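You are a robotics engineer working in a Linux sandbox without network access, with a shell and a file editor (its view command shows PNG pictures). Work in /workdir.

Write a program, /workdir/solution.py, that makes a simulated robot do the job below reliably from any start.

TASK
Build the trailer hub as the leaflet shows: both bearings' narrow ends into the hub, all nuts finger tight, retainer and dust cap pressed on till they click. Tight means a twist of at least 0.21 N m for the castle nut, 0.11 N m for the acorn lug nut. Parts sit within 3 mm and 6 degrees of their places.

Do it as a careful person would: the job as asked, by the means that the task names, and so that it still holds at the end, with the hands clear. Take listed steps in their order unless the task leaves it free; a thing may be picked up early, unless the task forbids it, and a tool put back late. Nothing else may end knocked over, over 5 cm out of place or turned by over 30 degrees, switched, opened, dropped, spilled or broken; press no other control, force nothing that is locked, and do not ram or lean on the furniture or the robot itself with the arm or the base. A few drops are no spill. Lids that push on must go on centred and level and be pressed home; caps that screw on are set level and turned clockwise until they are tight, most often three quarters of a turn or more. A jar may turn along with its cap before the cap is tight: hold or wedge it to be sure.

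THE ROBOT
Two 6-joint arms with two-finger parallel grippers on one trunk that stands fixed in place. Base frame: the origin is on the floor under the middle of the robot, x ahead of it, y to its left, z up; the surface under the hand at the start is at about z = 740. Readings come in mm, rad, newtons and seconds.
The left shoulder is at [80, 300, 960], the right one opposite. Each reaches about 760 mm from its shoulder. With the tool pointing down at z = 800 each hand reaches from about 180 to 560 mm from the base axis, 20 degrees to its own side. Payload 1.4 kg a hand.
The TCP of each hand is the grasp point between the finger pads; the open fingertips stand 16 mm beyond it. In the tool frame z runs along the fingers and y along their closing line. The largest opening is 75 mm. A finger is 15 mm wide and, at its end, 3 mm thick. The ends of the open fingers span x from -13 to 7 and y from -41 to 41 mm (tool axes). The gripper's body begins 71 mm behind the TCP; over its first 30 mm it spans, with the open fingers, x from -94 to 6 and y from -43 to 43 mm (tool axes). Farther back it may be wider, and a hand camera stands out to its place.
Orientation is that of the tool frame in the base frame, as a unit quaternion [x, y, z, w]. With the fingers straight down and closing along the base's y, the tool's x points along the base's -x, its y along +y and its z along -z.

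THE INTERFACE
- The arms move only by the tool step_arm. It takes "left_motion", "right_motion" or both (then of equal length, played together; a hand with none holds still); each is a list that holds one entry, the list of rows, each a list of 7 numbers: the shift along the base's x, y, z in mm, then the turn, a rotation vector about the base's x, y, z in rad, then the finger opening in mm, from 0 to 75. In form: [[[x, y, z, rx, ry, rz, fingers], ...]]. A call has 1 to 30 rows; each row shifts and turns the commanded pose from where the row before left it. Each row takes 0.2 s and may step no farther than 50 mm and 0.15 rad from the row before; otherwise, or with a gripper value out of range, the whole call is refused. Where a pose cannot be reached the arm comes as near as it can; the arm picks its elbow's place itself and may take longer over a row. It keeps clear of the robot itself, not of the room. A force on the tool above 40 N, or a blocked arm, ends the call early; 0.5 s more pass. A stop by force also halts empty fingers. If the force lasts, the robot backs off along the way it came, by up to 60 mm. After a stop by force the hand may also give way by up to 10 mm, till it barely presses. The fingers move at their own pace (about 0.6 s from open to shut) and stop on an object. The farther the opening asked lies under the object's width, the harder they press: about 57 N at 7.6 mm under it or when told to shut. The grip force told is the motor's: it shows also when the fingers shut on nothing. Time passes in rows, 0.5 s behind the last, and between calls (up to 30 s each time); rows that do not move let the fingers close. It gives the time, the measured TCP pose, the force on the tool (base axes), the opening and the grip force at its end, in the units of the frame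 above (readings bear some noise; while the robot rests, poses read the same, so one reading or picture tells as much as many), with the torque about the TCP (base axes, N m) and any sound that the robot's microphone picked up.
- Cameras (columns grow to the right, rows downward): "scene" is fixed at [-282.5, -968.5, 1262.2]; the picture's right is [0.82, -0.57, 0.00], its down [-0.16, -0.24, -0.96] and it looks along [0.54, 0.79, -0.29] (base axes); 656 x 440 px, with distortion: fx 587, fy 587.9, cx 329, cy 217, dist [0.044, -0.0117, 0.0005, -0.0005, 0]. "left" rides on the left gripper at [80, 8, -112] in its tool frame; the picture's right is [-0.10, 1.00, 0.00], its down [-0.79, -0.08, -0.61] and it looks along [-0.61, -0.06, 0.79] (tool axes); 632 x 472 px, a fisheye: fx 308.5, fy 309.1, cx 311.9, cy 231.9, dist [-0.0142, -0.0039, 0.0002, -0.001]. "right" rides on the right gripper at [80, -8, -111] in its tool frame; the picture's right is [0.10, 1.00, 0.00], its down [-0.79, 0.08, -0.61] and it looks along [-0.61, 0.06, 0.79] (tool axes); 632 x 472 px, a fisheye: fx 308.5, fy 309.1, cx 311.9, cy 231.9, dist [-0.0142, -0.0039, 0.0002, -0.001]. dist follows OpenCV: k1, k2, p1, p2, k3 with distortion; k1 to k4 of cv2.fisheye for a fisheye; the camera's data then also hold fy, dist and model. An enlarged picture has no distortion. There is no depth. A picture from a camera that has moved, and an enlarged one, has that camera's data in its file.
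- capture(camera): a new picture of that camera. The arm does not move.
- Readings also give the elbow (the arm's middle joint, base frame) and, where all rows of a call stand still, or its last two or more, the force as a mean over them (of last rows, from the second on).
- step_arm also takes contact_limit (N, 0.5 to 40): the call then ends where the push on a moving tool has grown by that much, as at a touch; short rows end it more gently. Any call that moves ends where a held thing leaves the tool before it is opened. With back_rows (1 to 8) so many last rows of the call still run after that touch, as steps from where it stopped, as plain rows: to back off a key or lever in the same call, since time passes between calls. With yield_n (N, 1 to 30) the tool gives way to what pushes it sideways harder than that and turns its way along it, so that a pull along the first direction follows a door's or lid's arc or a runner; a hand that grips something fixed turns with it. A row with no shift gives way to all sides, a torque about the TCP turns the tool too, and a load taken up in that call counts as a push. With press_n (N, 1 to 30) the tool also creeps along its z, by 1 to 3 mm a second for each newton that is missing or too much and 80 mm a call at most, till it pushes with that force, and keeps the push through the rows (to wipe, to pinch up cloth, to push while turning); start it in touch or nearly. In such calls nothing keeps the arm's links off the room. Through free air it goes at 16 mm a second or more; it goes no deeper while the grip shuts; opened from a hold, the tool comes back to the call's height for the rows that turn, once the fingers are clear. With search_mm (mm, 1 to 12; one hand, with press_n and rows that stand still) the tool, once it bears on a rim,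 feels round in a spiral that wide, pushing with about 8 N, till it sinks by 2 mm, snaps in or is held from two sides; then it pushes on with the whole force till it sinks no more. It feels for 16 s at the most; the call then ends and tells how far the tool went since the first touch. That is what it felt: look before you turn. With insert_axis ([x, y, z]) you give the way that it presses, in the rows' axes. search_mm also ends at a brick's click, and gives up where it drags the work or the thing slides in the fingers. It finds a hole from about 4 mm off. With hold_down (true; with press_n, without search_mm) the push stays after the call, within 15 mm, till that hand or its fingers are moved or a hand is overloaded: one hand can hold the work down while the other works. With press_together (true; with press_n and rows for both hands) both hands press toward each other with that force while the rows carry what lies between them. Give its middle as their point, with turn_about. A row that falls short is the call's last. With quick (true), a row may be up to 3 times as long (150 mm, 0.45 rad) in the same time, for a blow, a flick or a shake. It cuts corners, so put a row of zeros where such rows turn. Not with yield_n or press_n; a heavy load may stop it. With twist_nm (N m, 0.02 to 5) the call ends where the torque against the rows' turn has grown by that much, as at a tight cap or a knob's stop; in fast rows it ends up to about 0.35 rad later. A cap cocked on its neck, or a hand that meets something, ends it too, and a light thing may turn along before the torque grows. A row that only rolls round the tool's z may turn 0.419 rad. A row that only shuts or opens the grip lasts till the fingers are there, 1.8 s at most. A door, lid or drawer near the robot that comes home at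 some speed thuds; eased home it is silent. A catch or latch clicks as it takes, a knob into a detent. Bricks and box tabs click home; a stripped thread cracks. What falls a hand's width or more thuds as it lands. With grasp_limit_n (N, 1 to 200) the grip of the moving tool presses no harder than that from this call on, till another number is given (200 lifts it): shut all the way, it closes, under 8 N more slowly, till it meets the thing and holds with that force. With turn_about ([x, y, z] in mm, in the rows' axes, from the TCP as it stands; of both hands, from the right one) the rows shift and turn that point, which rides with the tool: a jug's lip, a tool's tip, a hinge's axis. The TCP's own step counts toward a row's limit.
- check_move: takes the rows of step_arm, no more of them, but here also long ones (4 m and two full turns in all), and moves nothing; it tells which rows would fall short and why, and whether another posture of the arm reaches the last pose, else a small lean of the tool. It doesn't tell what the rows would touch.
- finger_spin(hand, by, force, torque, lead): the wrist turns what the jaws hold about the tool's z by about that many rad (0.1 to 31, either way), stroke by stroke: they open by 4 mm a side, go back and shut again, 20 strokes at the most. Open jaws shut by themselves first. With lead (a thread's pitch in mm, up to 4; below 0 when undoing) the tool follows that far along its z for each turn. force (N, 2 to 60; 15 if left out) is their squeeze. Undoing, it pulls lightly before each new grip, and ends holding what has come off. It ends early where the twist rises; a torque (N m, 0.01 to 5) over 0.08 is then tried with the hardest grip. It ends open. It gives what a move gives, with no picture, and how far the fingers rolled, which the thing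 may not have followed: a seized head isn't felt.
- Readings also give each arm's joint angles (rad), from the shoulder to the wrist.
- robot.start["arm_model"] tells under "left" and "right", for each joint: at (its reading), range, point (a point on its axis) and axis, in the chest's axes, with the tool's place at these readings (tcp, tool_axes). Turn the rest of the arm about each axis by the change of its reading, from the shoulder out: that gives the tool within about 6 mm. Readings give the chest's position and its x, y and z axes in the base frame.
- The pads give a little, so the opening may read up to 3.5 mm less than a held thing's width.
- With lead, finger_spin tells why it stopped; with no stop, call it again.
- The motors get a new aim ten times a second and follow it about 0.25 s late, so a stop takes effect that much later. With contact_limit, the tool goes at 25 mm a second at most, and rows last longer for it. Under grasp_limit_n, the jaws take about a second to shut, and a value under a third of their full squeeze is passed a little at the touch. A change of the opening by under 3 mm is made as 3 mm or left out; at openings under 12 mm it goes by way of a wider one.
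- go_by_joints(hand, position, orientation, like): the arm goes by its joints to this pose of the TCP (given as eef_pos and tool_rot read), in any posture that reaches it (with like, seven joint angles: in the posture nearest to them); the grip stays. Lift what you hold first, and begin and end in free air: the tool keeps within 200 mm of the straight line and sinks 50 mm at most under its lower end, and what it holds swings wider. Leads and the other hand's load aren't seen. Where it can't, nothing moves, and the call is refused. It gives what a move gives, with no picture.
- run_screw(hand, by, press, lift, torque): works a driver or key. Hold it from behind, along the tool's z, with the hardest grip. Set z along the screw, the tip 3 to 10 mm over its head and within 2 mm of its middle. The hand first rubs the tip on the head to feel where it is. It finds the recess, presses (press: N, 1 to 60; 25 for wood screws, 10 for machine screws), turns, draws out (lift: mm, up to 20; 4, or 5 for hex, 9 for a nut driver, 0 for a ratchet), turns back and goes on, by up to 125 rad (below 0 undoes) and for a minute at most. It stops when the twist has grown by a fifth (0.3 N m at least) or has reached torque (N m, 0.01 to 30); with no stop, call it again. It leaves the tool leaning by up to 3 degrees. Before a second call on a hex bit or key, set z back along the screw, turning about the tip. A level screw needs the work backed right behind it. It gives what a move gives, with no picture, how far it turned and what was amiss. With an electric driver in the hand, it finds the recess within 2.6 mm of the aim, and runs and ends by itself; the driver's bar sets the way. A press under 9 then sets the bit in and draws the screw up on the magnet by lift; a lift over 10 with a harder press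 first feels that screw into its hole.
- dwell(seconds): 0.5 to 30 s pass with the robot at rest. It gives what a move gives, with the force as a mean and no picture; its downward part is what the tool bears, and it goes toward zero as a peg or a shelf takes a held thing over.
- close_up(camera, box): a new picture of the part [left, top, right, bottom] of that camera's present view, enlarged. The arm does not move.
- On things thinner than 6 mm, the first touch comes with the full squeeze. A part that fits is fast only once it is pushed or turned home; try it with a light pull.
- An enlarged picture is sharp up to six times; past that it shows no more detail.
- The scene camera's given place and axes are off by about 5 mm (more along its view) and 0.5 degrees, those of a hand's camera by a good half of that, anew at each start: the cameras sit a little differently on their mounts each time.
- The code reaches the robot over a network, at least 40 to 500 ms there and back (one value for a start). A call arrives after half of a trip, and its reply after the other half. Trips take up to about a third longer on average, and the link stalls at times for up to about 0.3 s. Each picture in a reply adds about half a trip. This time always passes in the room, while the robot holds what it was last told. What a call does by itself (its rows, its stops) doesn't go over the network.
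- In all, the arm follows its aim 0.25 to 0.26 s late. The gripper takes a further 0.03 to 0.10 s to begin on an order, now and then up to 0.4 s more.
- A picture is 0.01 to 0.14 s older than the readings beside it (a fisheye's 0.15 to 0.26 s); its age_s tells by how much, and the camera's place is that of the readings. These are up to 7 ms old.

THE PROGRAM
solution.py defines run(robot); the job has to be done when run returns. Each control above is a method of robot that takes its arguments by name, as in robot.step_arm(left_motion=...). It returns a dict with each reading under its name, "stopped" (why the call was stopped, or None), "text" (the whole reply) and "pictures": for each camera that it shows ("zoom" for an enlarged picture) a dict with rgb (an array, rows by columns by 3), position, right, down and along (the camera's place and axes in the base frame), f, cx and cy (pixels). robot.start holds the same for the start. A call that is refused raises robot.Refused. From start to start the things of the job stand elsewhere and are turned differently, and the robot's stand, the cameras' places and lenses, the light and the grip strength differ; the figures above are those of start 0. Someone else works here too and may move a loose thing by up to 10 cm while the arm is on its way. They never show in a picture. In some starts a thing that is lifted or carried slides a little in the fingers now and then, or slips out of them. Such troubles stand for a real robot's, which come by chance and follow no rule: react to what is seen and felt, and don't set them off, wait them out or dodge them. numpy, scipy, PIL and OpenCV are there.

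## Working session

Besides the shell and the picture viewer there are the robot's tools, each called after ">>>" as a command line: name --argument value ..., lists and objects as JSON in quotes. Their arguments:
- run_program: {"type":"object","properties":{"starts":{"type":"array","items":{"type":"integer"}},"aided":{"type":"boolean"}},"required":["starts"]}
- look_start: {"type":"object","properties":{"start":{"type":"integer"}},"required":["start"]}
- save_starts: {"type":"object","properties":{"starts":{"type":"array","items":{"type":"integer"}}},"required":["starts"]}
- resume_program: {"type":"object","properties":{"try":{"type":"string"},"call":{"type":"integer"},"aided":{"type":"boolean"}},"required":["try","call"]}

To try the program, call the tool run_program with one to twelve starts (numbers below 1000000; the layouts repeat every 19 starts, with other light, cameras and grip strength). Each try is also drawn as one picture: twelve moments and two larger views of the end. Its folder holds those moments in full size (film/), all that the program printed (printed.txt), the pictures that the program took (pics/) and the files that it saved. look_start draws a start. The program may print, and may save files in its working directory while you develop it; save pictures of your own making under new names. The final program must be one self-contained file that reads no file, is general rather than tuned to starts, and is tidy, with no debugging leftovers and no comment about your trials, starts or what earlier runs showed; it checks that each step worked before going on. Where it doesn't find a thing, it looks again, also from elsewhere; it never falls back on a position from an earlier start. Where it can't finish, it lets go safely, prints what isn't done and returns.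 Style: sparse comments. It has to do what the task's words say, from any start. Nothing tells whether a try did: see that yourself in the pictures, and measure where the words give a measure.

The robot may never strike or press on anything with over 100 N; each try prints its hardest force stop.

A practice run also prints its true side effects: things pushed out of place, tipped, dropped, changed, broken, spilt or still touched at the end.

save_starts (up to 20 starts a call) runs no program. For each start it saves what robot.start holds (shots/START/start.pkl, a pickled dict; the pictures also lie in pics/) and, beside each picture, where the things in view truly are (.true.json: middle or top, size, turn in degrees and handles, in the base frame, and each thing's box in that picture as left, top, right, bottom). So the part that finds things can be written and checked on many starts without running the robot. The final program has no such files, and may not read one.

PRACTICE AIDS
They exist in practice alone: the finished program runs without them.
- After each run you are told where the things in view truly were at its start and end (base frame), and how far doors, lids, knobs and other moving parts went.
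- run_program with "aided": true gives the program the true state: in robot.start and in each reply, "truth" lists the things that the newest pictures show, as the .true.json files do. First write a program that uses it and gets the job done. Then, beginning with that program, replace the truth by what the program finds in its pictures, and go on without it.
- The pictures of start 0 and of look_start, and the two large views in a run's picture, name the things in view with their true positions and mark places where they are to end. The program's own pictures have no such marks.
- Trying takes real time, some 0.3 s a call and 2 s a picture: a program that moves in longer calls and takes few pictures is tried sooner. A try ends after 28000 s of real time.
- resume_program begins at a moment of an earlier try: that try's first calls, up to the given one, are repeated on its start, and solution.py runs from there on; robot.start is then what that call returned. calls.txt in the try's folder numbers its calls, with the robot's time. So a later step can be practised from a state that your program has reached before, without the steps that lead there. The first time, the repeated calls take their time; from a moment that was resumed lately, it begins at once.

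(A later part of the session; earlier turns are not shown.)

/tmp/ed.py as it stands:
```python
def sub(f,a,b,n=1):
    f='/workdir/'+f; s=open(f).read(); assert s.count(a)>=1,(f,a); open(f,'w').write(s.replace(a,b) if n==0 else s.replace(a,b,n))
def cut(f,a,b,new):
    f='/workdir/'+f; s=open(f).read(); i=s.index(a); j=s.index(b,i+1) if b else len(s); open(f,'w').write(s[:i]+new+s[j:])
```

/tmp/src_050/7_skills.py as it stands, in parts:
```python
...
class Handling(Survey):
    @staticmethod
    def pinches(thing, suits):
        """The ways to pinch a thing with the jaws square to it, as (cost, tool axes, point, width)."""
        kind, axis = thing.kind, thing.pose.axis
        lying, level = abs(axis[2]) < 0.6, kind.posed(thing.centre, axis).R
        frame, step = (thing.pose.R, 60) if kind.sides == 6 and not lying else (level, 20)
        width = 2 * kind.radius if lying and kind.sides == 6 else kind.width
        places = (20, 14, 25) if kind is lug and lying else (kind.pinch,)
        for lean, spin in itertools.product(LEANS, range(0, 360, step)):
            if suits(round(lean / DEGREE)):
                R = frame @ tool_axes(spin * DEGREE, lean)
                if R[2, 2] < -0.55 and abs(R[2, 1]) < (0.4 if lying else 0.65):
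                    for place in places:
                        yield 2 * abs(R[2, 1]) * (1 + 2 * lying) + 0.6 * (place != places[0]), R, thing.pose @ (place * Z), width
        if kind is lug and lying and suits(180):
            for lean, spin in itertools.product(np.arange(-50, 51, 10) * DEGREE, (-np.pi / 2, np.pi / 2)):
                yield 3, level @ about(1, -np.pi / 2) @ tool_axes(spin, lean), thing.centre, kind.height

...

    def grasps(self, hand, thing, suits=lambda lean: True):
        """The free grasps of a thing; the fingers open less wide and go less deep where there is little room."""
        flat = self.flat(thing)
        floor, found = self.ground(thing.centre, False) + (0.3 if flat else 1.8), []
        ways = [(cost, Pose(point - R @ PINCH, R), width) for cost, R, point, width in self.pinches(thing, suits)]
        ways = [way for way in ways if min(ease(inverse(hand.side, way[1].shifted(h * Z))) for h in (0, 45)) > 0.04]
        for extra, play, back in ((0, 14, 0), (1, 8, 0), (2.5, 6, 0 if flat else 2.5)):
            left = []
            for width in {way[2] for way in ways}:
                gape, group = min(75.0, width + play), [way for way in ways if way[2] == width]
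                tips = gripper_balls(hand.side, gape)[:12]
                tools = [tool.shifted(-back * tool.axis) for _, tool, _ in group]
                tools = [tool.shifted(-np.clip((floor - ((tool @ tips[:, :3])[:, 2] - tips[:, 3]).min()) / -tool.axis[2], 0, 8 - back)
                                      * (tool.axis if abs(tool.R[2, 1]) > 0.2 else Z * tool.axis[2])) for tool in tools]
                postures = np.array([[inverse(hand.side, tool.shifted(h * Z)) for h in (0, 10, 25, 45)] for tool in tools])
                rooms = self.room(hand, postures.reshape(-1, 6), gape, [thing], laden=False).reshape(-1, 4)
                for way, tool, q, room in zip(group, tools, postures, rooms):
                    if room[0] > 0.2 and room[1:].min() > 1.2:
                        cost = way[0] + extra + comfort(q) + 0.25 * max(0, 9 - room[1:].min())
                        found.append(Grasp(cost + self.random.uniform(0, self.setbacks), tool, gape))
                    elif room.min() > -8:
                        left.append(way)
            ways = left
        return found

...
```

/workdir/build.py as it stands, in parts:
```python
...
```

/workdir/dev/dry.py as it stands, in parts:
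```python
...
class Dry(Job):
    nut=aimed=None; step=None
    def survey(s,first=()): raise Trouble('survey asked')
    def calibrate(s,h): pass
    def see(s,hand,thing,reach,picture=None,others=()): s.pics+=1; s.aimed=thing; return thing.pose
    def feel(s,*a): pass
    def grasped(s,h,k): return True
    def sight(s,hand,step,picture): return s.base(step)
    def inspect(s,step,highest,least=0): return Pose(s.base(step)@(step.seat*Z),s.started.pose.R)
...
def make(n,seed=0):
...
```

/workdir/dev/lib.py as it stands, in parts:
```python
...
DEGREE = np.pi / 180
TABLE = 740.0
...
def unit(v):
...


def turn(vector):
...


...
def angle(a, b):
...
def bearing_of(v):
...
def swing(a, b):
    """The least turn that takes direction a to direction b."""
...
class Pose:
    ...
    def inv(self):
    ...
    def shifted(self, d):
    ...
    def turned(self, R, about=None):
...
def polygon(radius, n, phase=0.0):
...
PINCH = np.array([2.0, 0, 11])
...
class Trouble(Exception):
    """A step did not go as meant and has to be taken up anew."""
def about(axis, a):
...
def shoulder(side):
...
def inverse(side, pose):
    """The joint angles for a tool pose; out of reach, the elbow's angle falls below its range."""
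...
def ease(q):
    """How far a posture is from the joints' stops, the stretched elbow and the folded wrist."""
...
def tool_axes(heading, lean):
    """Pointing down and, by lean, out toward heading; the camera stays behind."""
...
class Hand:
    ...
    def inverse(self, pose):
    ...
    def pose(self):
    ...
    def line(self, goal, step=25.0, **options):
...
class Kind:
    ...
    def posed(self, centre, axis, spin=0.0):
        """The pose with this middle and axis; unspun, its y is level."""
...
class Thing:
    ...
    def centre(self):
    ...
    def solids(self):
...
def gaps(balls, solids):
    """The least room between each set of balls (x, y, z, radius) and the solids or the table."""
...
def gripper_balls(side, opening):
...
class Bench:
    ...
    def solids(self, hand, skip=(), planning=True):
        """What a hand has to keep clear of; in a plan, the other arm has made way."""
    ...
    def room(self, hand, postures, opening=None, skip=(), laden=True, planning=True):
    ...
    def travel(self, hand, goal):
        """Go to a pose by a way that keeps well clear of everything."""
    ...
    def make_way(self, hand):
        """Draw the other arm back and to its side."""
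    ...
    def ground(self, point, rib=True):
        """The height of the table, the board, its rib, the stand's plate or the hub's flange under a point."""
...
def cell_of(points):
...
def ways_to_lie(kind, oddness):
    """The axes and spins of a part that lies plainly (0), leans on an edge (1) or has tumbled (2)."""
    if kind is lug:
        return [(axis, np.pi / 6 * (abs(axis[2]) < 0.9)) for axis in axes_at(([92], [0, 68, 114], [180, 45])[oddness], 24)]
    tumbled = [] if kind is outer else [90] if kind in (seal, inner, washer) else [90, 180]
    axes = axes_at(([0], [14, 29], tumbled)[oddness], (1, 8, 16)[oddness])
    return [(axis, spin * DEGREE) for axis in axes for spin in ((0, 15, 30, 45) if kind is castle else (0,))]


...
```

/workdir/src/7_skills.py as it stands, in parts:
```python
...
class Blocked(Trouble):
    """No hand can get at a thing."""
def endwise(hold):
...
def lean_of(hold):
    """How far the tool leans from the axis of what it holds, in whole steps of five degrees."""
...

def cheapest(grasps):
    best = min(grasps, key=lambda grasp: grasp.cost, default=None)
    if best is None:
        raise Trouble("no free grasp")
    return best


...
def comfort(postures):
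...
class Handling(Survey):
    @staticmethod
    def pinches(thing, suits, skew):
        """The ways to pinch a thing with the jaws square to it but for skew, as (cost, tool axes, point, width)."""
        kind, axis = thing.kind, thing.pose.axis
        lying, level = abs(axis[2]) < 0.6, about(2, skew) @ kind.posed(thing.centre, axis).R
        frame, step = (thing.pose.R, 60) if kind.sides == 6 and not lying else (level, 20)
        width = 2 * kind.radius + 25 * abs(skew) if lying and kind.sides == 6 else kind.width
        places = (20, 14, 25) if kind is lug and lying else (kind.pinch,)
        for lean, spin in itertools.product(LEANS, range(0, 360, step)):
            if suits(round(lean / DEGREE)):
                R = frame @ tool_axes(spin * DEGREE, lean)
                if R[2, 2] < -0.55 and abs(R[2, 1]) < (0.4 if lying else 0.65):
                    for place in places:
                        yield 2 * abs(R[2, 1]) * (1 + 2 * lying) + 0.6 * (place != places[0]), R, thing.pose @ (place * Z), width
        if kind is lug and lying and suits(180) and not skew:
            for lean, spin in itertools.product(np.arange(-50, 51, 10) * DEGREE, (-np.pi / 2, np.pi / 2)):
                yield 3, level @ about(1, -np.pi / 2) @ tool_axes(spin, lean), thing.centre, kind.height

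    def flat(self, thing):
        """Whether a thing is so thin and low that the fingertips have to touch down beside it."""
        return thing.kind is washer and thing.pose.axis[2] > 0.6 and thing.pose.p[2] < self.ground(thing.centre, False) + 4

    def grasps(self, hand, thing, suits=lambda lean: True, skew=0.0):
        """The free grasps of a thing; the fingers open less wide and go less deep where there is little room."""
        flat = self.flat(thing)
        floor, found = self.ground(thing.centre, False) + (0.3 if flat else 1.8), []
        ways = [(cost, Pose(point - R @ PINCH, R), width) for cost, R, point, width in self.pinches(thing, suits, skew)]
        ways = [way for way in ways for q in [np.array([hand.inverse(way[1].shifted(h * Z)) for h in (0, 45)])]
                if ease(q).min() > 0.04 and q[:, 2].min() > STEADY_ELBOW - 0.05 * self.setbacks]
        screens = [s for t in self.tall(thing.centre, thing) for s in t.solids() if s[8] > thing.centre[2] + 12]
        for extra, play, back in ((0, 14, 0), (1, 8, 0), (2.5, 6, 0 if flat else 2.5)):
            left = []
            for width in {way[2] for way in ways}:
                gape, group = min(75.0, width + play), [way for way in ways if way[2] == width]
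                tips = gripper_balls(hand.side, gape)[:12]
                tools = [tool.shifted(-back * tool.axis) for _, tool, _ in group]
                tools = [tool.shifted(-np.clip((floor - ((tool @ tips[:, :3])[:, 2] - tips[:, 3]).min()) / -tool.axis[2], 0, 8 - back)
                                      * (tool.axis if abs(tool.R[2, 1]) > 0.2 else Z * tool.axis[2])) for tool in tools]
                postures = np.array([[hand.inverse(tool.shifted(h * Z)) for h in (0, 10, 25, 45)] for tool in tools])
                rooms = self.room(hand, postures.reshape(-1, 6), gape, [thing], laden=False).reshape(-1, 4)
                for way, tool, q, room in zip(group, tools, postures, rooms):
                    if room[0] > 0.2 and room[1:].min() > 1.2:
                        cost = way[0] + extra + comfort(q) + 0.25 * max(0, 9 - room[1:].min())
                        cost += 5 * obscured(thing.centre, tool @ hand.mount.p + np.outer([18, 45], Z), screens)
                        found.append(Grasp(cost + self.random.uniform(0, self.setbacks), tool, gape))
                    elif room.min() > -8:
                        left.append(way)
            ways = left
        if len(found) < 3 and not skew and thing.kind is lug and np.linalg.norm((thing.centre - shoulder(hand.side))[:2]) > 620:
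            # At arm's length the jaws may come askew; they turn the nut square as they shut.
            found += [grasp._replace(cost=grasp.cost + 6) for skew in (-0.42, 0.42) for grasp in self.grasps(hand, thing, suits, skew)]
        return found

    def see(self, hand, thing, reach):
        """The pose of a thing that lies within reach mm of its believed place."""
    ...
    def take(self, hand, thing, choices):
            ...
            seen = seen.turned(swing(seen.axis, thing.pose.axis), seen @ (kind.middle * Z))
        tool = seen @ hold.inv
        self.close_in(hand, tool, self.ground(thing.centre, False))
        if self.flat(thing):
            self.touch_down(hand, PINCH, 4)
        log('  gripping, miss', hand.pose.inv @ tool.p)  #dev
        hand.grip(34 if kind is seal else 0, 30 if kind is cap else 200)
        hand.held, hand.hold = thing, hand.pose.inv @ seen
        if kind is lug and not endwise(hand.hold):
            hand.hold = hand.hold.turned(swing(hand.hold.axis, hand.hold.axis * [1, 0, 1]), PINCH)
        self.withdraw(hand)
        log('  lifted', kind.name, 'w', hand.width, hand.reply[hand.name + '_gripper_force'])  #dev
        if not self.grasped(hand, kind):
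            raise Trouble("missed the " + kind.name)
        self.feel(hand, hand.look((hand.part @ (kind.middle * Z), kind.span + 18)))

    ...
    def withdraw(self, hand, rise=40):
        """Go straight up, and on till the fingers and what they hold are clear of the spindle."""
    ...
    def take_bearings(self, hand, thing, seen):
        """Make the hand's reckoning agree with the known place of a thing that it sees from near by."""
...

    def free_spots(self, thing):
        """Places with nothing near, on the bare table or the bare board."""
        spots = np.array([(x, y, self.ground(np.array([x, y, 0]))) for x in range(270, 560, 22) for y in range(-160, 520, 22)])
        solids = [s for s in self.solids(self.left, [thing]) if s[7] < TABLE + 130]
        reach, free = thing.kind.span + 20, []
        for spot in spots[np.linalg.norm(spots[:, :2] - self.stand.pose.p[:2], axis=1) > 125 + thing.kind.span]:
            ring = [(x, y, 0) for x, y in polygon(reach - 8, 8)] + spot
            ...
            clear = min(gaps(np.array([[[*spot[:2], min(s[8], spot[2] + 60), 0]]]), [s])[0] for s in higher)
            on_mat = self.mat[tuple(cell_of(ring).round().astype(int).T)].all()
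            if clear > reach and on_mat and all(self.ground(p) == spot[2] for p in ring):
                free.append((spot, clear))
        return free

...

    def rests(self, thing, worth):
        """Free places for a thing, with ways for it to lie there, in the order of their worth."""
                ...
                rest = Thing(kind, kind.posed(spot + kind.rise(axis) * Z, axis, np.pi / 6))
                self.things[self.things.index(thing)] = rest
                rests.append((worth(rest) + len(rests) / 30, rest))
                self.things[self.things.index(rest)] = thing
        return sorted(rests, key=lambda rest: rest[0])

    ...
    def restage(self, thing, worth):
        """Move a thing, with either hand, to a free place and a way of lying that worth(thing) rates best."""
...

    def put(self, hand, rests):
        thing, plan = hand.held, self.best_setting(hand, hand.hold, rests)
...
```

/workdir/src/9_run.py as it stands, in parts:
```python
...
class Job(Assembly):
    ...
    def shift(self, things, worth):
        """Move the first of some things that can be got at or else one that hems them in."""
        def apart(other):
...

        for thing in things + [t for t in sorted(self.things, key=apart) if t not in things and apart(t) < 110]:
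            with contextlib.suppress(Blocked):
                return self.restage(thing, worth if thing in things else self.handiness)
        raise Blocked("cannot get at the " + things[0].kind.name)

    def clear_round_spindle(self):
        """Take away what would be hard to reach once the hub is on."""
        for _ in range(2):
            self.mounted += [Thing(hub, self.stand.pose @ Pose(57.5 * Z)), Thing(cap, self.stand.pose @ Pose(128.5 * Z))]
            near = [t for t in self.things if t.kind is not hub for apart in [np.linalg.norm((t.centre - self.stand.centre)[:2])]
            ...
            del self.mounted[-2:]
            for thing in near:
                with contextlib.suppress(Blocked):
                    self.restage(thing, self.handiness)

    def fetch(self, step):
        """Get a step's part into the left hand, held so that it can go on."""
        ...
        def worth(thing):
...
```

```bash
cd /workdir/dev; cat > t_far2.py <<'E'
from dry import *
B=make(9,0); open('log.txt','w')
th=min(B.things,key=lambda t:np.linalg.norm(t.centre[:2]-[675,19]))
S=np.array(B.solids(B.left,[th]))
for h in B.hands:
  res=[]
  tool_b=gripper_balls(h.side,46)
  for az in np.arange(-100,101,5)*DEGREE:
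    for lean in np.arange(36,66,3)*DEGREE:
      for roll in np.arange(-50,51,10)*DEGREE:
        R=tool_axes(az,lean)@about(2,roll)
        if abs(R[2,1])>.55: continue
        y=unit(R[:,1]*[1,1,0]); sk=np.degrees(np.arcsin(abs(y@unit(th.pose.axis*[1,1,0]))))
        if 36<sk<70: continue
        tool=Pose(th.centre-R@PINCH,R)
        lo=((tool@tool_b[:12,:3])[:,2]-tool_b[:12,3]).min()
        tool=tool.shifted(max(0,TABLE+1.8-lo)*Z)
        q=np.array([h.inverse(tool.shifted(z*Z)) for z in (0,20,45)])
        if ease(q).min()<-.15: continue
        r=B.room(h,q,46,[th])
        if r.min()>0: res.append((round(float(q[:,2].min()),2),round(sk),round(az/DEGREE),round(lean/DEGREE),round(roll/DEGREE),round(float(R[2,1]),2),round(tool.p[2]+(R@PINCH)[2]-750,1),r.round().tolist()))
  print(h.name,len(res)); [print(x) for x in sorted(res,reverse=True)[:14]]
E
python3 t_far2.py
```

```text
left 94
(1.16, 86, -10, 57, -40, -0.54, np.float64(11.0), [2.0, 18.0, 39.0])
(1.16, 81, -15, 57, -40, -0.54, np.float64(11.0), [2.0, 19.0, 32.0])
(1.15, 76, -20, 57, -40, -0.54, np.float64(11.0), [2.0, 12.0, 25.0])
(1.14, 89, -5, 57, -40, -0.54, np.float64(11.0), [2.0, 17.0, 39.0])
(1.12, 71, -25, 57, -40, -0.54, np.float64(11.0), [2.0, 6.0, 19.0])
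(1.11, 84, 0, 57, -40, -0.54, np.float64(11.0), [2.0, 16.0, 39.0])
(1.08, 87, -10, 54, -40, -0.52, np.float64(10.6), [2.0, 18.0, 39.0])
(1.08, 82, -15, 54, -40, -0.52, np.float64(10.6), [2.0, 19.0, 38.0])
(1.07, 88, -5, 54, -40, -0.52, np.float64(10.6), [2.0, 17.0, 39.0])
(1.07, 79, 5, 57, -40, -0.54, np.float64(11.0), [2.0, 15.0, 36.0])
(1.07, 77, -20, 54, -40, -0.52, np.float64(10.6), [2.0, 18.0, 32.0])
(1.05, 75, -15, 54, -30, -0.4, np.float64(8.1), [2.0, 22.0, 40.0])
(1.04, 80, -10, 54, -30, -0.4, np.float64(8.1), [2.0, 20.0, 40.0])
(1.04, 72, -25, 54, -40, -0.52, np.float64(10.6), [2.0, 13.0, 27.0])
right 32
(0.98, 71, 25, 57, 40, 0.54, np.float64(11.0), [2.0, 20.0, 40.0])
(0.94, 76, 30, 57, 40, 0.54, np.float64(11.0), [2.0, 21.0, 40.0])
(0.89, 81, 35, 57, 40, 0.54, np.float64(11.0), [2.0, 22.0, 40.0])
(0.86, 72, 20, 54, 30, 0.4, np.float64(8.1), [2.0, 20.0, 40.0])
(0.84, 77, 25, 54, 30, 0.4, np.float64(8.1), [2.0, 21.0, 40.0])
(0.84, 75, 30, 54, 40, 0.52, np.float64(10.6), [2.0, 21.0, 40.0])
(0.81, 86, 40, 57, 40, 0.54, np.float64(11.0), [2.0, 17.0, 36.0])
(0.81, 82, 30, 54, 30, 0.4, np.float64(8.1), [2.0, 22.0, 39.0])
(0.77, 80, 35, 54, 40, 0.52, np.float64(10.6), [2.0, 22.0, 40.0])
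(0.75, 87, 35, 54, 30, 0.4, np.float64(8.1), [2.0, 16.0, 35.0])
(0.71, 71, 20, 51, 30, 0.39, np.float64(7.8), [2.0, 20.0, 40.0])
(0.7, 89, 45, 57, 40, 0.54, np.float64(11.0), [1.0, 11.0, 32.0])
(0.69, 76, 25, 51, 30, 0.39, np.float64(7.8), [2.0, 21.0, 40.0])
(0.69, 73, 30, 51, 40, 0.5, np.float64(10.2), [2.0, 20.0, 40.0])
```

```bash
cd /workdir; cat > /tmp/e2.py <<'E'
import sys; sys.path.insert(0,'/tmp')
from ed import *
sub('src/7_skills.py','''    def pinches(thing, suits, skew):
        """The ways to pinch a thing with the jaws square to it but for skew, as (cost, tool axes, point, width)."""
        kind, axis = thing.kind, thing.pose.axis
        lying, level = abs(axis[2]) < 0.6, about(2, skew) @ kind.posed(thing.centre, axis).R
''','''    def pinches(thing, suits):
        """The ways to pinch a thing with the jaws square to it, as (cost, tool axes, point, width)."""
        kind, axis = thing.kind, thing.pose.axis
        lying, level = abs(axis[2]) < 0.6, kind.posed(thing.centre, axis).R
''')
sub('src/7_skills.py','2 * kind.radius + 25 * abs(skew) if','2 * kind.radius if')
sub('src/7_skills.py',' and suits(180) and not skew:',' and suits(180):')
sub('src/7_skills.py','''    def flat(self, thing):''','''    def skew_pinches(self, thing, suits):
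        """Pinches of a lying lug nut that reach farther; the jaws come askew and turn it square as they shut."""
        across = unit(np.cross(Z, thing.pose.axis))
        ends = [(yaw, tip, True) for yaw in (-0.16, 0, 0.16) for tip in (-0.24, -0.12, 0.12, 0.24)]
        for yaw, tip, by_ends in ends + [(yaw, 0, False) for yaw in (-0.42, 0.42)]:
            askew = Thing(lug, thing.pose.turned(about(2, yaw) @ turn(tip * across), thing.centre))
            for cost, R, point, width in self.pinches(askew, lambda lean: suits(lean) and (lean == 180) == by_ends):
                yield cost + 5 + 8 * math.hypot(yaw, tip), R, point, width + (0 if by_ends else 10)

    def flat(self, thing):''')
sub('src/7_skills.py','suits=lambda lean: True, skew=0.0):','suits=lambda lean: True):')
sub('src/7_skills.py','''        ways = [(cost, Pose(point - R @ PINCH, R), width) for cost, R, point, width in self.pinches(thing, suits, skew)]
''','''        pinches = list(self.pinches(thing, suits))
        if thing.kind is lug and abs(thing.pose.axis[2]) < 0.2 and np.linalg.norm((thing.centre - shoulder(hand.side))[:2]) > 640:
            pinches += self.skew_pinches(thing, suits)
        ways = [(cost, Pose(point - R @ PINCH, R), width) for cost, R, point, width in pinches]
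''')
cut('src/7_skills.py','        if len(found) < 3 and not skew','        return found','')
sub('src/7_skills.py','''(tool.axis if abs(tool.R[2, 1]) > 0.2 else Z * tool.axis[2])) for tool in tools]''','''(tool.axis if abs(tool.R[2, 1]) > 0.2 and thing.kind is not lug else Z * tool.axis[2]))
                         for tool in tools]''')
sub('src/7_skills.py','''        if kind is lug and not endwise(hand.hold):
            hand.hold = hand.hold.turned(swing(hand.hold.axis, hand.hold.axis * [1, 0, 1]), PINCH)
''','''        if kind is lug:
            hand.hold = hand.hold.turned(swing(hand.hold.axis, hand.hold.axis * (Y if endwise(hand.hold) else X + Z)), PINCH)
''')
sub('src/7_skills.py','itertools.product(np.arange(-50, 51, 10) * DEGREE,','itertools.product(np.r_[-40:41:10, -52, -47, 47, 52] * DEGREE,')
E
python3 /tmp/e2.py; python3 build.py; cd dev; cat > t_far2.py <<'E'
from dry import *
for n,xy in ((9,[675,19]),(4,[646,-22]),(16,[638,32])):
  B=make(n,0); open('log.txt','w')
  th=min(B.things,key=lambda t:np.linalg.norm(t.centre[:2]-xy))
  for h in B.hands:
   for sb in (0,3):
    r=[]; B.setbacks=sb
    for e in (-15,-7,0,7,15):
        h.shift=np.array([e,0,0.])
        g=B.grasps(h,th); r.append((len(g),*[(round(angle(x.tool.axis,-Z)/DEGREE),round(float(x.tool.R[2,1]),2),round(float(h.inverse(x.tool)[2]),2),lean_of(x.tool.inv@th.pose)) for x in sorted(g,key=lambda x:x.cost)[:1]]))
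    print(n,h.name,sb,r)
E
python3 t_far2.py
```

```text
9 left 0 [(0,), (0,), (0,), (0,), (1, (48, -0.19, 0.82, 180))]
9 left 3 [(0,), (0,), (0,), (1, (48, -0.19, 0.72, 180)), (3, (46, 0.34, 0.73, 135))]
9 right 0 [(0,), (0,), (0,), (0,), (1, (49, 0.29, 0.8, 180))]
9 right 3 [(0,), (0,), (0,), (1, (49, 0.29, 0.68, 180)), (4, (49, 0.29, 0.8, 180))]
4 left 0 [(1, (54, 0.34, 0.82, 155)), (1, (54, 0.34, 0.91, 155)), (3, (46, -0.34, 0.8, 135)), (6, (46, -0.34, 0.81, 135)), (10, (46, -0.34, 0.9, 135))]
4 left 3 [(1, (54, 0.34, 0.82, 155)), (3, (46, -0.34, 0.71, 135)), (9, (46, -0.34, 0.8, 135)), (11, (46, -0.34, 0.81, 135)), (16, (46, -0.34, 0.97, 135))]
4 right 0 [(5, (46, 0.34, 0.85, 135)), (7, (46, 0.34, 0.94, 135)), (11, (46, 0.34, 1.01, 135)), (17, (46, 0.34, 1.07, 135)), (24, (46, 0.34, 1.14, 135))]
4 right 3 [(7, (46, 0.34, 0.85, 135)), (13, (46, 0.34, 0.99, 135)), (19, (46, 0.34, 1.01, 135)), (26, (37, 0.34, 0.8, 125)), (35, (46, 0.34, 1.14, 135))]
16 left 0 [(6, (51, 0.34, 1.13, -45)), (6, (51, 0.34, 1.2, -45)), (6, (51, 0.34, 1.25, -45)), (10, (48, 0.0, 0.8, -45)), (13, (48, 0.0, 0.9, -45))]
16 left 3 [(6, (42, 0.34, 0.91, -55)), (7, (42, 0.34, 0.99, -55)), (10, (51, 0.34, 1.25, -45)), (13, (48, 0.0, 0.8, -45)), (13, (48, 0.0, 0.85, -45))]
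16 right 0 [(1, (54, -0.29, 0.77, 180)), (2, (48, 0.19, 0.81, 180)), (3, (47, 0.07, 0.79, 180)), (8, (48, -0.17, 0.81, 180)), (12, (48, -0.17, 0.89, 180))]
16 right 3 [(2, (54, -0.29, 0.77, 180)), (5, (47, 0.07, 0.7, 180)), (9, (47, 0.07, 0.79, 180)), (13, (47, 0.07, 0.87, 180)), (20, (47, 0.07, 0.95, 180))]
```

```bash
cd /workdir; cat > /tmp/e3.py <<'E'
import sys; sys.path.insert(0,'/tmp')
from ed import *
cut('src/7_skills.py','    def skew_pinches(','    def flat(','')
sub('src/7_skills.py','''        pinches = list(self.pinches(thing, suits))
        if thing.kind is lug and abs(thing.pose.axis[2]) < 0.2 and np.linalg.norm((thing.centre - shoulder(hand.side))[:2]) > 640:
            pinches += self.skew_pinches(thing, suits)
        ways = [(cost, Pose(point - R @ PINCH, R), width) for cost, R, point, width in pinches]
''','''        ways = [(cost, Pose(point - R @ PINCH, R), width) for cost, R, point, width in self.pinches(thing, suits)]
''')
sub('src/7_skills.py','''(tool.axis if abs(tool.R[2, 1]) > 0.2 and thing.kind is not lug else Z * tool.axis[2]))
                         for tool in tools]''','''(tool.axis if abs(tool.R[2, 1]) > 0.2 else Z * tool.axis[2])) for tool in tools]''')
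cut('src/7_skills.py','''        if kind is lug:
            hand.hold = hand.hold.turned(swing''','        self.withdraw(hand)','')
sub('src/7_skills.py','itertools.product(np.r_[-40:41:10, -52, -47, 47, 52] * DEGREE,','itertools.product(np.arange(-50, 51, 10) * DEGREE,')
sub('src/7_skills.py','''    def put(self, hand, rests):''','''    def shoves(self, thing, way):
        """The (cost, hand, tool poses) with which the shut fingertips can push a thing some way."""
        floor, back = self.ground(thing.centre), -(thing.kind.span + 13) * unit(way)
        for hand, lean, aside, roll in itertools.product(self.hands, (0, 20, 40, 56), (0, -0.4, 0.4), (0, -0.7, 0.7, -1.4, 1.4)):
            R = tool_axes(bearing_of(thing.centre - shoulder(hand.side)) + aside, lean * DEGREE) @ about(2, roll)
            tool = Pose(thing.centre - R @ PINCH, R)
            tool = tool.shifted(tool.axis * (floor + 4.5 - (tool @ gripper_balls(hand.side, 0)[:6, :3])[:, 2].min()) / tool.axis[2])
            poses = [tool.shifted(d) for d in (back + 35 * Z, back, 0 * way, 0.8 * way, 0.7 * way + 35 * Z)]
            postures = np.array([hand.inverse(pose) for pose in poses])
            if tool.axis @ unit(way) > -0.3 and ease(postures).min() > 0.04:
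                if min(*self.room(hand, postures[:2], 0), *self.room(hand, postures[2:], 0, [thing])) > 2:
                    yield comfort(postures) + abs(aside), hand, poses

    def nudge(self, thing):
        """Push a thing that cannot be gripped to where it can, and look for it anew."""
        floor, plans = self.ground(thing.centre), []
        walls = [s for s in self.solids(self.left, [thing]) if s[7] < floor + 60 and s[8] > floor + 1]
        for way in np.c_[polygon(55, 16), np.zeros(16)]:
            moved = Thing(thing.kind, thing.pose.shifted(way))
            path = np.c_[np.linspace(thing.centre, moved.centre, 5)[1:], np.zeros(4)]
            if gaps(path, walls) > thing.kind.radius and self.on_mat([moved.centre]):
                with self.supposing(thing, moved):
                    grasps = sum(len(self.grasps(hand, moved, from_above)) for hand in self.hands)
                plans += [(cost - math.sqrt(grasps) + self.random.uniform(0, 1 + self.setbacks), hand, poses, moved)
                          for cost, hand, poses in self.shoves(thing, way) if grasps]
        if not plans:
            raise Blocked("cannot get at the " + thing.kind.name)
        _, hand, poses, moved = min(plans, key=lambda plan: plan[0])
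        log('nudge', thing.kind.name, thing.centre, moved.centre, hand.name, poses[0].R[2], len(plans))  #dev
        self.make_way(hand)
        hand.opening = 0.0
        self.travel(hand, poses[0])
        self.take_bearings(hand, thing, self.see(hand, thing, 24))
        self.things.remove(thing)
        for pose in poses[1:]:
            hand.line(pose, step=8)
        self.survey(first=[moved.centre])

    def put(self, hand, rests):''')
sub('src/7_skills.py','''                self.things[self.things.index(thing)] = rest
                rests.append((worth(rest) + len(rests) / 30, rest))
                self.things[self.things.index(rest)] = thing
''','''                with self.supposing(thing, rest):
                    rests.append((worth(rest) + len(rests) / 30, rest))
''')
sub('src/7_skills.py','''    def rests(self, thing, worth):''','''    @contextlib.contextmanager
    def supposing(self, thing, instead):
        things, self.things = self.things, [instead if t is thing else t for t in self.things]
        try:
            yield
        finally:
            self.things = things

    def rests(self, thing, worth):''')
sub('src/7_skills.py','''            on_mat = self.mat[tuple(cell_of(ring).round().astype(int).T)].all()
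            if clear > reach and on_mat and all(''','''            if clear > reach and self.on_mat(ring) and all(''')
sub('src/7_skills.py','''    def free_spots(self, thing):''','''    def on_mat(self, points):
        cells = cell_of(np.array(points)).round().astype(int)
        return self.mat[tuple(np.clip(cells, 0, np.array(self.mat.shape) - 1).T)].all()

    def free_spots(self, thing):''')
sub('src/9_run.py','''        """Move the first of some things that can be got at or else one that hems them in."""''','''        """Move the first of some things that can be got at, or else one that hems them in, or else push one."""''')
sub('src/9_run.py','''apart(t) < 110]:
            with contextlib.suppress(Blocked):
                return self.restage(thing, worth if thing in things else self.handiness)
''','''apart(t) < 90]:
            with contextlib.suppress(Blocked):
                return self.restage(thing, worth if thing in things else self.handiness)
        for thing in things:
            with contextlib.suppress(Blocked):
                return self.nudge(thing)
''')
sub('src/9_run.py','''        for _ in range(2):
            self.mounted += [''','''        for _ in range(4):
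            self.mounted += [''')
sub('src/9_run.py','''            for thing in near:
                with contextlib.suppress(Blocked):
                    self.restage(thing, self.handiness)
''','''            for thing in near:
                with contextlib.suppress(Blocked):
                    if thing in self.things:
                        self.shift([thing], self.handiness)
''')
sub('dev/dry.py','''    def survey(s,first=()): raise Trouble('survey asked')
''','''    def survey(s,first=()):
        if not s.nudged: raise Trouble('survey asked')
        t,s.nudged=s.nudged,None; t.pose=t.pose.shifted(first[0]-t.centre); s.things.append(t); s.notes.append('NUDGE')
    def nudge(s,t): s.nudged=t; super().nudge(t)
    nudged=None
''')
E
python3 /tmp/e3.py; python3 build.py; cd dev; (python3 dry.py 0 9 &  python3 dry.py 1 9; wait); grep -h nudge /tmp/dry/9/log.txt
```

```text
9 13 OK t931 p131 cpu36 GRE-35 INN+25 NUDGE re:lug HUB+25 OUT+35 re:was WAS+25 re:cas CAS+25 w15/130 re:ret RET+25 DUS+25 LUG-45 w10/100 LUG-45 w10/180 re:lug LUG+35 w15/40 re:lug LUG+15 w15/170 re:lug LUG+35 w10/70 BUMPS [(-10, 'castle nut', ['fit', 'screw', 'screw'])]
9 13 FAIL SystemError() t826 p116 cpu52 GRE-35 INN+25 HUB+25 OUT+35 re:was WAS+25 re:cas CAS+25 w15/130 re:ret RET+25 DUS+25 LUG-45 w10/160 re:lug LUG+25 w10/130 re:lug LUG+35 w10/40 re:lug LUG-45 w15/190 !!cannot get at the lug nut !!cannot get at the lug nut !!cannot get at the lug nut BUMPS [(-10, 'castle nut', ['fit', 'screw', 'screw'])]
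  84.0 nudge lug nut [675.  19. 750.] [653.95  69.81 750.  ] right [-0.63 -0.53 -0.56] 1
```

```bash
cd /workdir/dev; cat > t_far2.py <<'E'
from dry import *
B=make(9,int(sys.argv[1])); open('log.txt','w')
thing=min(B.things,key=lambda t:np.linalg.norm(t.centre[:2]-[675,19])); self=B
print(B.unknown[0], thing.pose.axis)
floor=740
walls = [s for s in self.solids(self.left, [thing]) if s[7] < floor + 60 and s[8] > floor + 1]
for way in np.c_[polygon(55, 16), np.zeros(16)]:
    moved = Thing(thing.kind, thing.pose.shifted(way))
    path = np.c_[np.linspace(thing.centre, moved.centre, 5)[1:], np.zeros(4)]
    with self.supposing(thing, moved):
        g=[len(self.grasps(hand, moved, from_above)) for hand in self.hands]; g2=[len(self.grasps(hand, moved)) for hand in self.hands]
    print(way[:2].round(),round(float(gaps(path,walls)),1),g,g2,[(h.name[0],round(c,1)) for c,h,p in self.shoves(thing,way)])
E
python3 t_far2.py 1
```

```text
[860, 200, 1.0, 0.0, 100, 240, 0, 0, 1000] [-0.33  0.94 -0.05]
[55.  0.] 30.0 [0, 0] [0, 0] []
[51. 21.] 29.4 [0, 0] [0, 0] []
[39. 39.] 26.3 [0, 0] [0, 0] []
[21. 51.] 22.0 [0, 0] [0, 0] []
[ 0. 55.] 17.0 [0, 0] [0, 0] [('r', np.float64(0.9))]
[-21.  51.] 11.7 [0, 0] [1, 0] [('r', np.float64(0.9))]
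[-39.  39.] 6.8 [2, 0] [3, 0] []
[-51.  21.] 0.5 [0, 0] [0, 0] []
[-55.   0.] 0.0 [0, 0] [0, 0] []
[-51. -21.] -3.3 [0, 0] [0, 0] []
[-39. -39.] 0.0 [0, 0] [0, 0] []
[-21. -51.] 0.0 [0, 0] [0, 0] []
[ -0. -55.] 17.3 [0, 0] [0, 1] []
[ 21. -51.] 22.6 [0, 0] [0, 0] []
[ 39. -39.] 26.9 [0, 0] [0, 0] []
[ 51. -21.] 29.7 [0, 0] [0, 0] []
```

```bash
cd /workdir; cat > /tmp/e4.py <<'E'
import sys; sys.path.insert(0,'/tmp')
from ed import *
sub('src/7_skills.py','''        for hand, lean, aside, roll in itertools.product(self.hands, (0, 20, 40, 56), (0, -0.4, 0.4), (0, -0.7, 0.7, -1.4, 1.4)):
''','''        for hand, lean, aside, roll in itertools.product(self.hands, (0, 25, 40, 48, 55), (0, -0.3, 0.3), np.arange(-4, 5) * 0.45):
''')
sub('src/7_skills.py','''                plans += [(cost - math.sqrt(grasps) + self.random.uniform(0, 1 + self.setbacks), hand, poses, moved)
                          for cost, hand, poses in self.shoves(thing, way) if grasps]
''','''                gain = math.sqrt(grasps) + (remoteness(thing) - remoteness(moved)) / 15
                if gain > 1:
                    plans += [(cost - gain + self.random.uniform(0, 1 + self.setbacks), hand, poses, moved)
                              for cost, hand, poses in self.shoves(thing, way)]
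''')
sub('src/7_skills.py','''def cheapest(grasps):''','''def remoteness(thing):
    return max(600, min(np.linalg.norm((thing.centre - shoulder(side))[:2]) for side in (1, -1)))


def cheapest(grasps):''')
sub('src/7_skills.py','gaps(path, walls) > thing.kind.radius and','gaps(path, walls) > 0.9 * thing.kind.radius and')
sub('src/7_skills.py','polygon(55, 16), np.zeros(16)]','polygon(60, 24), np.zeros(24)]')
E
python3 /tmp/e4.py; python3 build.py; cd dev; sed -i 's/polygon(55, 16), np.zeros(16)/polygon(60, 24), np.zeros(24)/; s/\[(h.name\[0\],round(c,1)) for c,h,p in self.shoves(thing,way)\]/[(h.name[0],round(float(c),1),round(angle(p[0].axis,-Z)\/DEGREE),round(float(p[0].R[2,1]),1)) for c,h,p in self.shoves(thing,way)][:6]/' t_far2.py; time python3 t_far2.py 1 | sed -n '7,11p;18,22p'
```

```text
[16. 58.] 21.0 [1, 0] [1, 0] []
[ 0. 60.] 17.4 [0, 0] [0, 0] [('r', 3.5, 55, 0.6), ('r', 3.2, 55, 0.8), ('r', 3.7, 55, -0.6)]
[-16.  58.] 13.5 [0, 0] [1, 0] [('r', 3.5, 48, 0.7), ('r', 0.7, 55, 0.6), ('r', 0.5, 55, 0.8)]
[-30.  52.] 9.6 [3, 0] [4, 0] [('r', 3.3, 48, 0.7), ('r', 0.5, 55, 0.6)]
[-42.  42.] 6.0 [1, 0] [2, 0] [('r', 1.0, 55, 0.6), ('r', 0.8, 55, 0.8)]
[-30. -52.] 0.0 [0, 0] [0, 0] []
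[-16. -58.] 3.4 [0, 0] [0, 0] []
[ -0. -60.] 17.4 [0, 0] [0, 1] []
[ 16. -58.] 21.3 [0, 0] [0, 0] []
[ 30. -52.] 24.8 [0, 0] [0, 0] [('r', 1.1, 48, -0.7), ('r', 1.1, 48, -0.7), ('r', 3.8, 48, -0.6), ('r', 0.9, 55, -0.8), ('r', 0.7, 55, -0.6)]
real	0m5.360s
user	0m5.467s
sys	0m0.068s
```

```bash
cd /workdir/dev; cat > t_far3.py <<'E'
from dry import *
B=make(9,1); open('log.txt','w')
thing=min(B.things,key=lambda t:np.linalg.norm(t.centre[:2]-[675,19])); self=B
way=np.array([0,-60.,0]); floor, back = 740, -(thing.kind.span + 13) * unit(way)
out=[]
for hand, lean, aside, roll in itertools.product(self.hands, (40, 48, 52,55,58), (0, -0.3, 0.3,.5), np.arange(-4, 5) * 0.45):
    R = tool_axes(bearing_of(thing.centre - shoulder(hand.side)) + aside, lean * DEGREE) @ about(2, roll)
    tool = Pose(thing.centre - R @ PINCH, R)
    tool = tool.shifted(tool.axis * (floor + 4.5 - (tool @ gripper_balls(hand.side, 0)[:6, :3])[:, 2].min()) / tool.axis[2])
    poses = [tool.shifted(d) for d in (back + 35 * Z, back, 0 * way, 0.8 * way, 0.7 * way + 35 * Z)]
    postures = np.array([hand.inverse(pose) for pose in poses])
    r=np.r_[self.room(hand, postures[:2], 0), self.room(hand, postures[2:], 0, [thing])]
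    if ease(postures).min()>-.1: out.append((round(float(r.min()),1),hand.name,lean,aside,round(float(roll),2),ease(postures).round(2).tolist(),r.round().tolist()))
for o in sorted(out,reverse=True)[:12]: print(o)
print([(t.kind.name,t.centre) for t in B.things if np.linalg.norm(t.centre-thing.centre)<260])
E
python3 t_far3.py
```

```text
(2.5, 'right', 52, 0.3, -0.9, [0.12, 0.1, 0.33, 0.54, 0.53], [21.0, 3.0, 3.0, 3.0, 35.0])
(1.9, 'right', 48, 0.3, -1.35, [0.13, 0.11, 0.35, 0.45, 0.46], [21.0, 2.0, 3.0, 3.0, 34.0])
(1.6, 'right', 55, 0.3, -0.9, [0.26, 0.23, 0.42, 0.61, 0.61], [22.0, 2.0, 3.0, 3.0, 34.0])
(1.3, 'left', 48, -0.3, 0.9, [0.52, 0.52, 0.39, 0.09, 0.14], [14.0, 1.0, 3.0, 3.0, 34.0])
(1.2, 'right', 52, 0, -0.9, [-0.06, -0.09, 0.26, 0.52, 0.51], [21.0, 3.0, 3.0, 1.0, 34.0])
(0.8, 'left', 48, 0, 1.35, [0.6, 0.59, 0.44, 0.09, 0.17], [20.0, 1.0, 3.0, 3.0, 35.0])
(0.7, 'right', 58, 0.3, -0.9, [0.36, 0.33, 0.5, 0.67, 0.67], [22.0, 1.0, 3.0, 3.0, 30.0])
(0.7, 'left', 52, 0.5, -0.9, [0.61, 0.6, 0.45, 0.13, 0.2], [21.0, 3.0, 1.0, 3.0, 32.0])
(0.6, 'left', 48, 0.5, -1.35, [0.36, 0.36, 0.32, 0.18, 0.24], [14.0, 1.0, 3.0, 3.0, 35.0])
(-0.2, 'right', 52, 0, 0.9, [0.04, 0.02, 0.26, 0.47, 0.46], [24.0, -0.0, 3.0, 3.0, 33.0])
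(-0.2, 'right', 52, -0.3, 0.9, [0.1, 0.08, 0.33, 0.55, 0.54], [18.0, -0.0, 3.0, 3.0, 34.0])
(-0.3, 'left', 52, 0, 1.35, [0.69, 0.68, 0.54, 0.26, 0.33], [20.0, 1.0, 3.0, -0.0, 35.0])
[('grease seal', array([484., -97., 755.])), ('washer', array([ 542., -182.,  759.])), ('lug nut', array([576., -55., 760.])), ('lug nut', array([675.,  19., 750.]))]
```

```bash
cd /workdir; cat > /tmp/e5.py <<'E'
import sys; sys.path.insert(0,'/tmp')
from ed import *
sub('src/7_skills.py','(0, 25, 40, 48, 55), (0, -0.3, 0.3)','(0, 25, 40, 48, 53), (0, -0.3, 0.3)')
sub('src/7_skills.py','-(thing.kind.span + 13) * unit(way)','-(thing.kind.span + 18) * unit(way)')
sub('src/7_skills.py','postures[2:], 0, [thing])) > 2:','postures[2:], 0, [thing])) > 1.5:')
cut('src/7_skills.py','            moved = Thing(thing.kind, thing.pose.shifted(way))','        if not plans:','''            path = np.linspace(thing.centre, thing.centre + way, 5)[1:]
            if gaps(np.c_[path, np.zeros(4)], walls) > 0.9 * thing.kind.radius and self.on_mat(path):
                grasps = 0
                for spin in range(3):
                    moved = Thing(thing.kind, thing.pose.turned(about(2, spin), thing.centre).shifted(way))
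                    with self.supposing(thing, moved):
                        grasps += sum(min(len(self.grasps(hand, moved, from_above)), 10) for hand in self.hands)
                plans += [(cost - grasps / 4 + self.random.uniform(0, 1 + self.setbacks), hand, poses, path[-1])
                          for cost, hand, poses in self.shoves(thing, way) if grasps]
''')
sub('src/7_skills.py','_, hand, poses, moved = min(plans','_, hand, poses, end = min(plans')
sub('src/7_skills.py',"thing.centre, moved.centre, hand.name","thing.centre, end, hand.name")
sub('src/7_skills.py','self.survey(first=[moved.centre])','self.survey(first=[end])')
cut('src/7_skills.py','def remoteness(','def cheapest(','')
E
python3 /tmp/e5.py; python3 build.py; cd dev; (python3 dry.py 1 9; grep -h nudge /tmp/dry/9/log.txt) & (cd /workdir/dev; python3 dry.py 1 4); wait; python3 dry.py 0 9;  grep -h nudge /tmp/dry/9/log.txt
```

```text
4 13 OK t793 p120 cpu26 GRE-15 re:inn INN+15 re:cas re:lug HUB+25 OUT+15 WAS+25 CAS+15 w15/190 RET+25 DUS+15 LUG+15 w10/190 LUG-45 w10/190 LUG-45 w15/170 re:lug LUG+15 w15/190 re:lug LUG-35 w15/170 BUMPS [(-4, 'lug nut', ['fit', 'screw', 'screw'])]
9 13 OK t954 p131 cpu33 GRE-35 INN+25 NUDGE re:lug HUB+25 OUT+35 re:was WAS+25 re:cas CAS+25 w15/130 re:ret RET+25 DUS+25 LUG-45 w10/160 LUG-45 w10/130 re:lug LUG+35 w10/40 re:lug LUG+15 w15/190 re:lug LUG+35 w15/40 BUMPS [(-10, 'castle nut', ['fit', 'screw', 'screw'])]
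  82.7 nudge lug nut [675.  19. 750.] [659.47  76.96 750.  ] right [-0.17  0.78 -0.6 ] 11
9 13 FAIL SystemError() t804 p113 cpu68 GRE-35 INN+25 NUDGE HUB+25 OUT+35 re:was WAS+25 re:cas CAS+25 w15/130 re:ret RET+25 DUS+25 LUG-45 w10/100 LUG-45 w10/180 re:lug LUG+35 w15/40 re:lug LUG+15 w15/170 !!cannot get at the lug nut !!cannot get at the lug nut !!cannot get at the lug nut BUMPS [(-10, 'castle nut', ['fit', 'screw', 'screw'])]
  84.0 nudge lug nut [675.  19. 750.] [659.47  76.96 750.  ] right [-0.17  0.78 -0.6 ] 7
```

```bash
cd /workdir/dev; cat > t_far3.py <<'E'
from dry import *
B=make(9,1); open('log.txt','w')
thing=min(B.things,key=lambda t:np.linalg.norm(t.centre[:2]-[675,19])); self=B
for xy in ((675,19),(659,77),(633,62),(675,-41),(675,-70),(675,-100),(690,-40),(690,-100)):
    r=[]
    for spin in np.arange(8)*np.pi/4:
        moved=Thing(lug,thing.pose.turned(about(2,spin),thing.centre).shifted(np.r_[xy,750]-thing.centre))
        with self.supposing(thing,moved): r.append('%d/%d'%tuple(len(self.grasps(h,moved,from_above)) for h in self.hands)+'(%d)'%sum(len(self.grasps(h,moved)) for h in self.hands))
    print(xy,' '.join(r))
E
python3 t_far3.py
```

```text
(675, 19) 0/0(0) 1/0(1) 3/0(3) 0/0(0) 0/0(0) 0/0(0) 0/0(0) 0/0(1)
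(659, 77) 0/0(1) 0/0(0) 2/0(2) 0/0(0) 1/0(1) 0/0(0) 4/0(4) 0/0(0)
(633, 62) 2/0(3) 2/0(2) 12/4(16) 0/0(0) 3/0(5) 0/0(0) 6/0(6) 0/0(0)
(675, -41) 0/0(1) 0/1(1) 0/5(5) 0/0(0) 0/0(1) 0/0(0) 0/0(1) 0/0(0)
(675, -70) 0/0(1) 0/2(2) 0/7(7) 0/0(0) 0/0(1) 0/3(3) 0/0(1) 0/2(2)
(675, -100) 0/0(0) 0/3(3) 0/1(1) 0/1(1) 0/0(0) 0/3(3) 0/6(6) 0/2(2)
(690, -40) 0/0(0) 0/1(1) 0/2(2) 0/3(3) 0/0(1) 0/0(0) 0/0(2) 0/0(3)
(690, -100) 0/0(0) 0/3(3) 0/4(4) 0/4(4) 0/0(0) 0/2(2) 0/0(1) 0/2(5)
```

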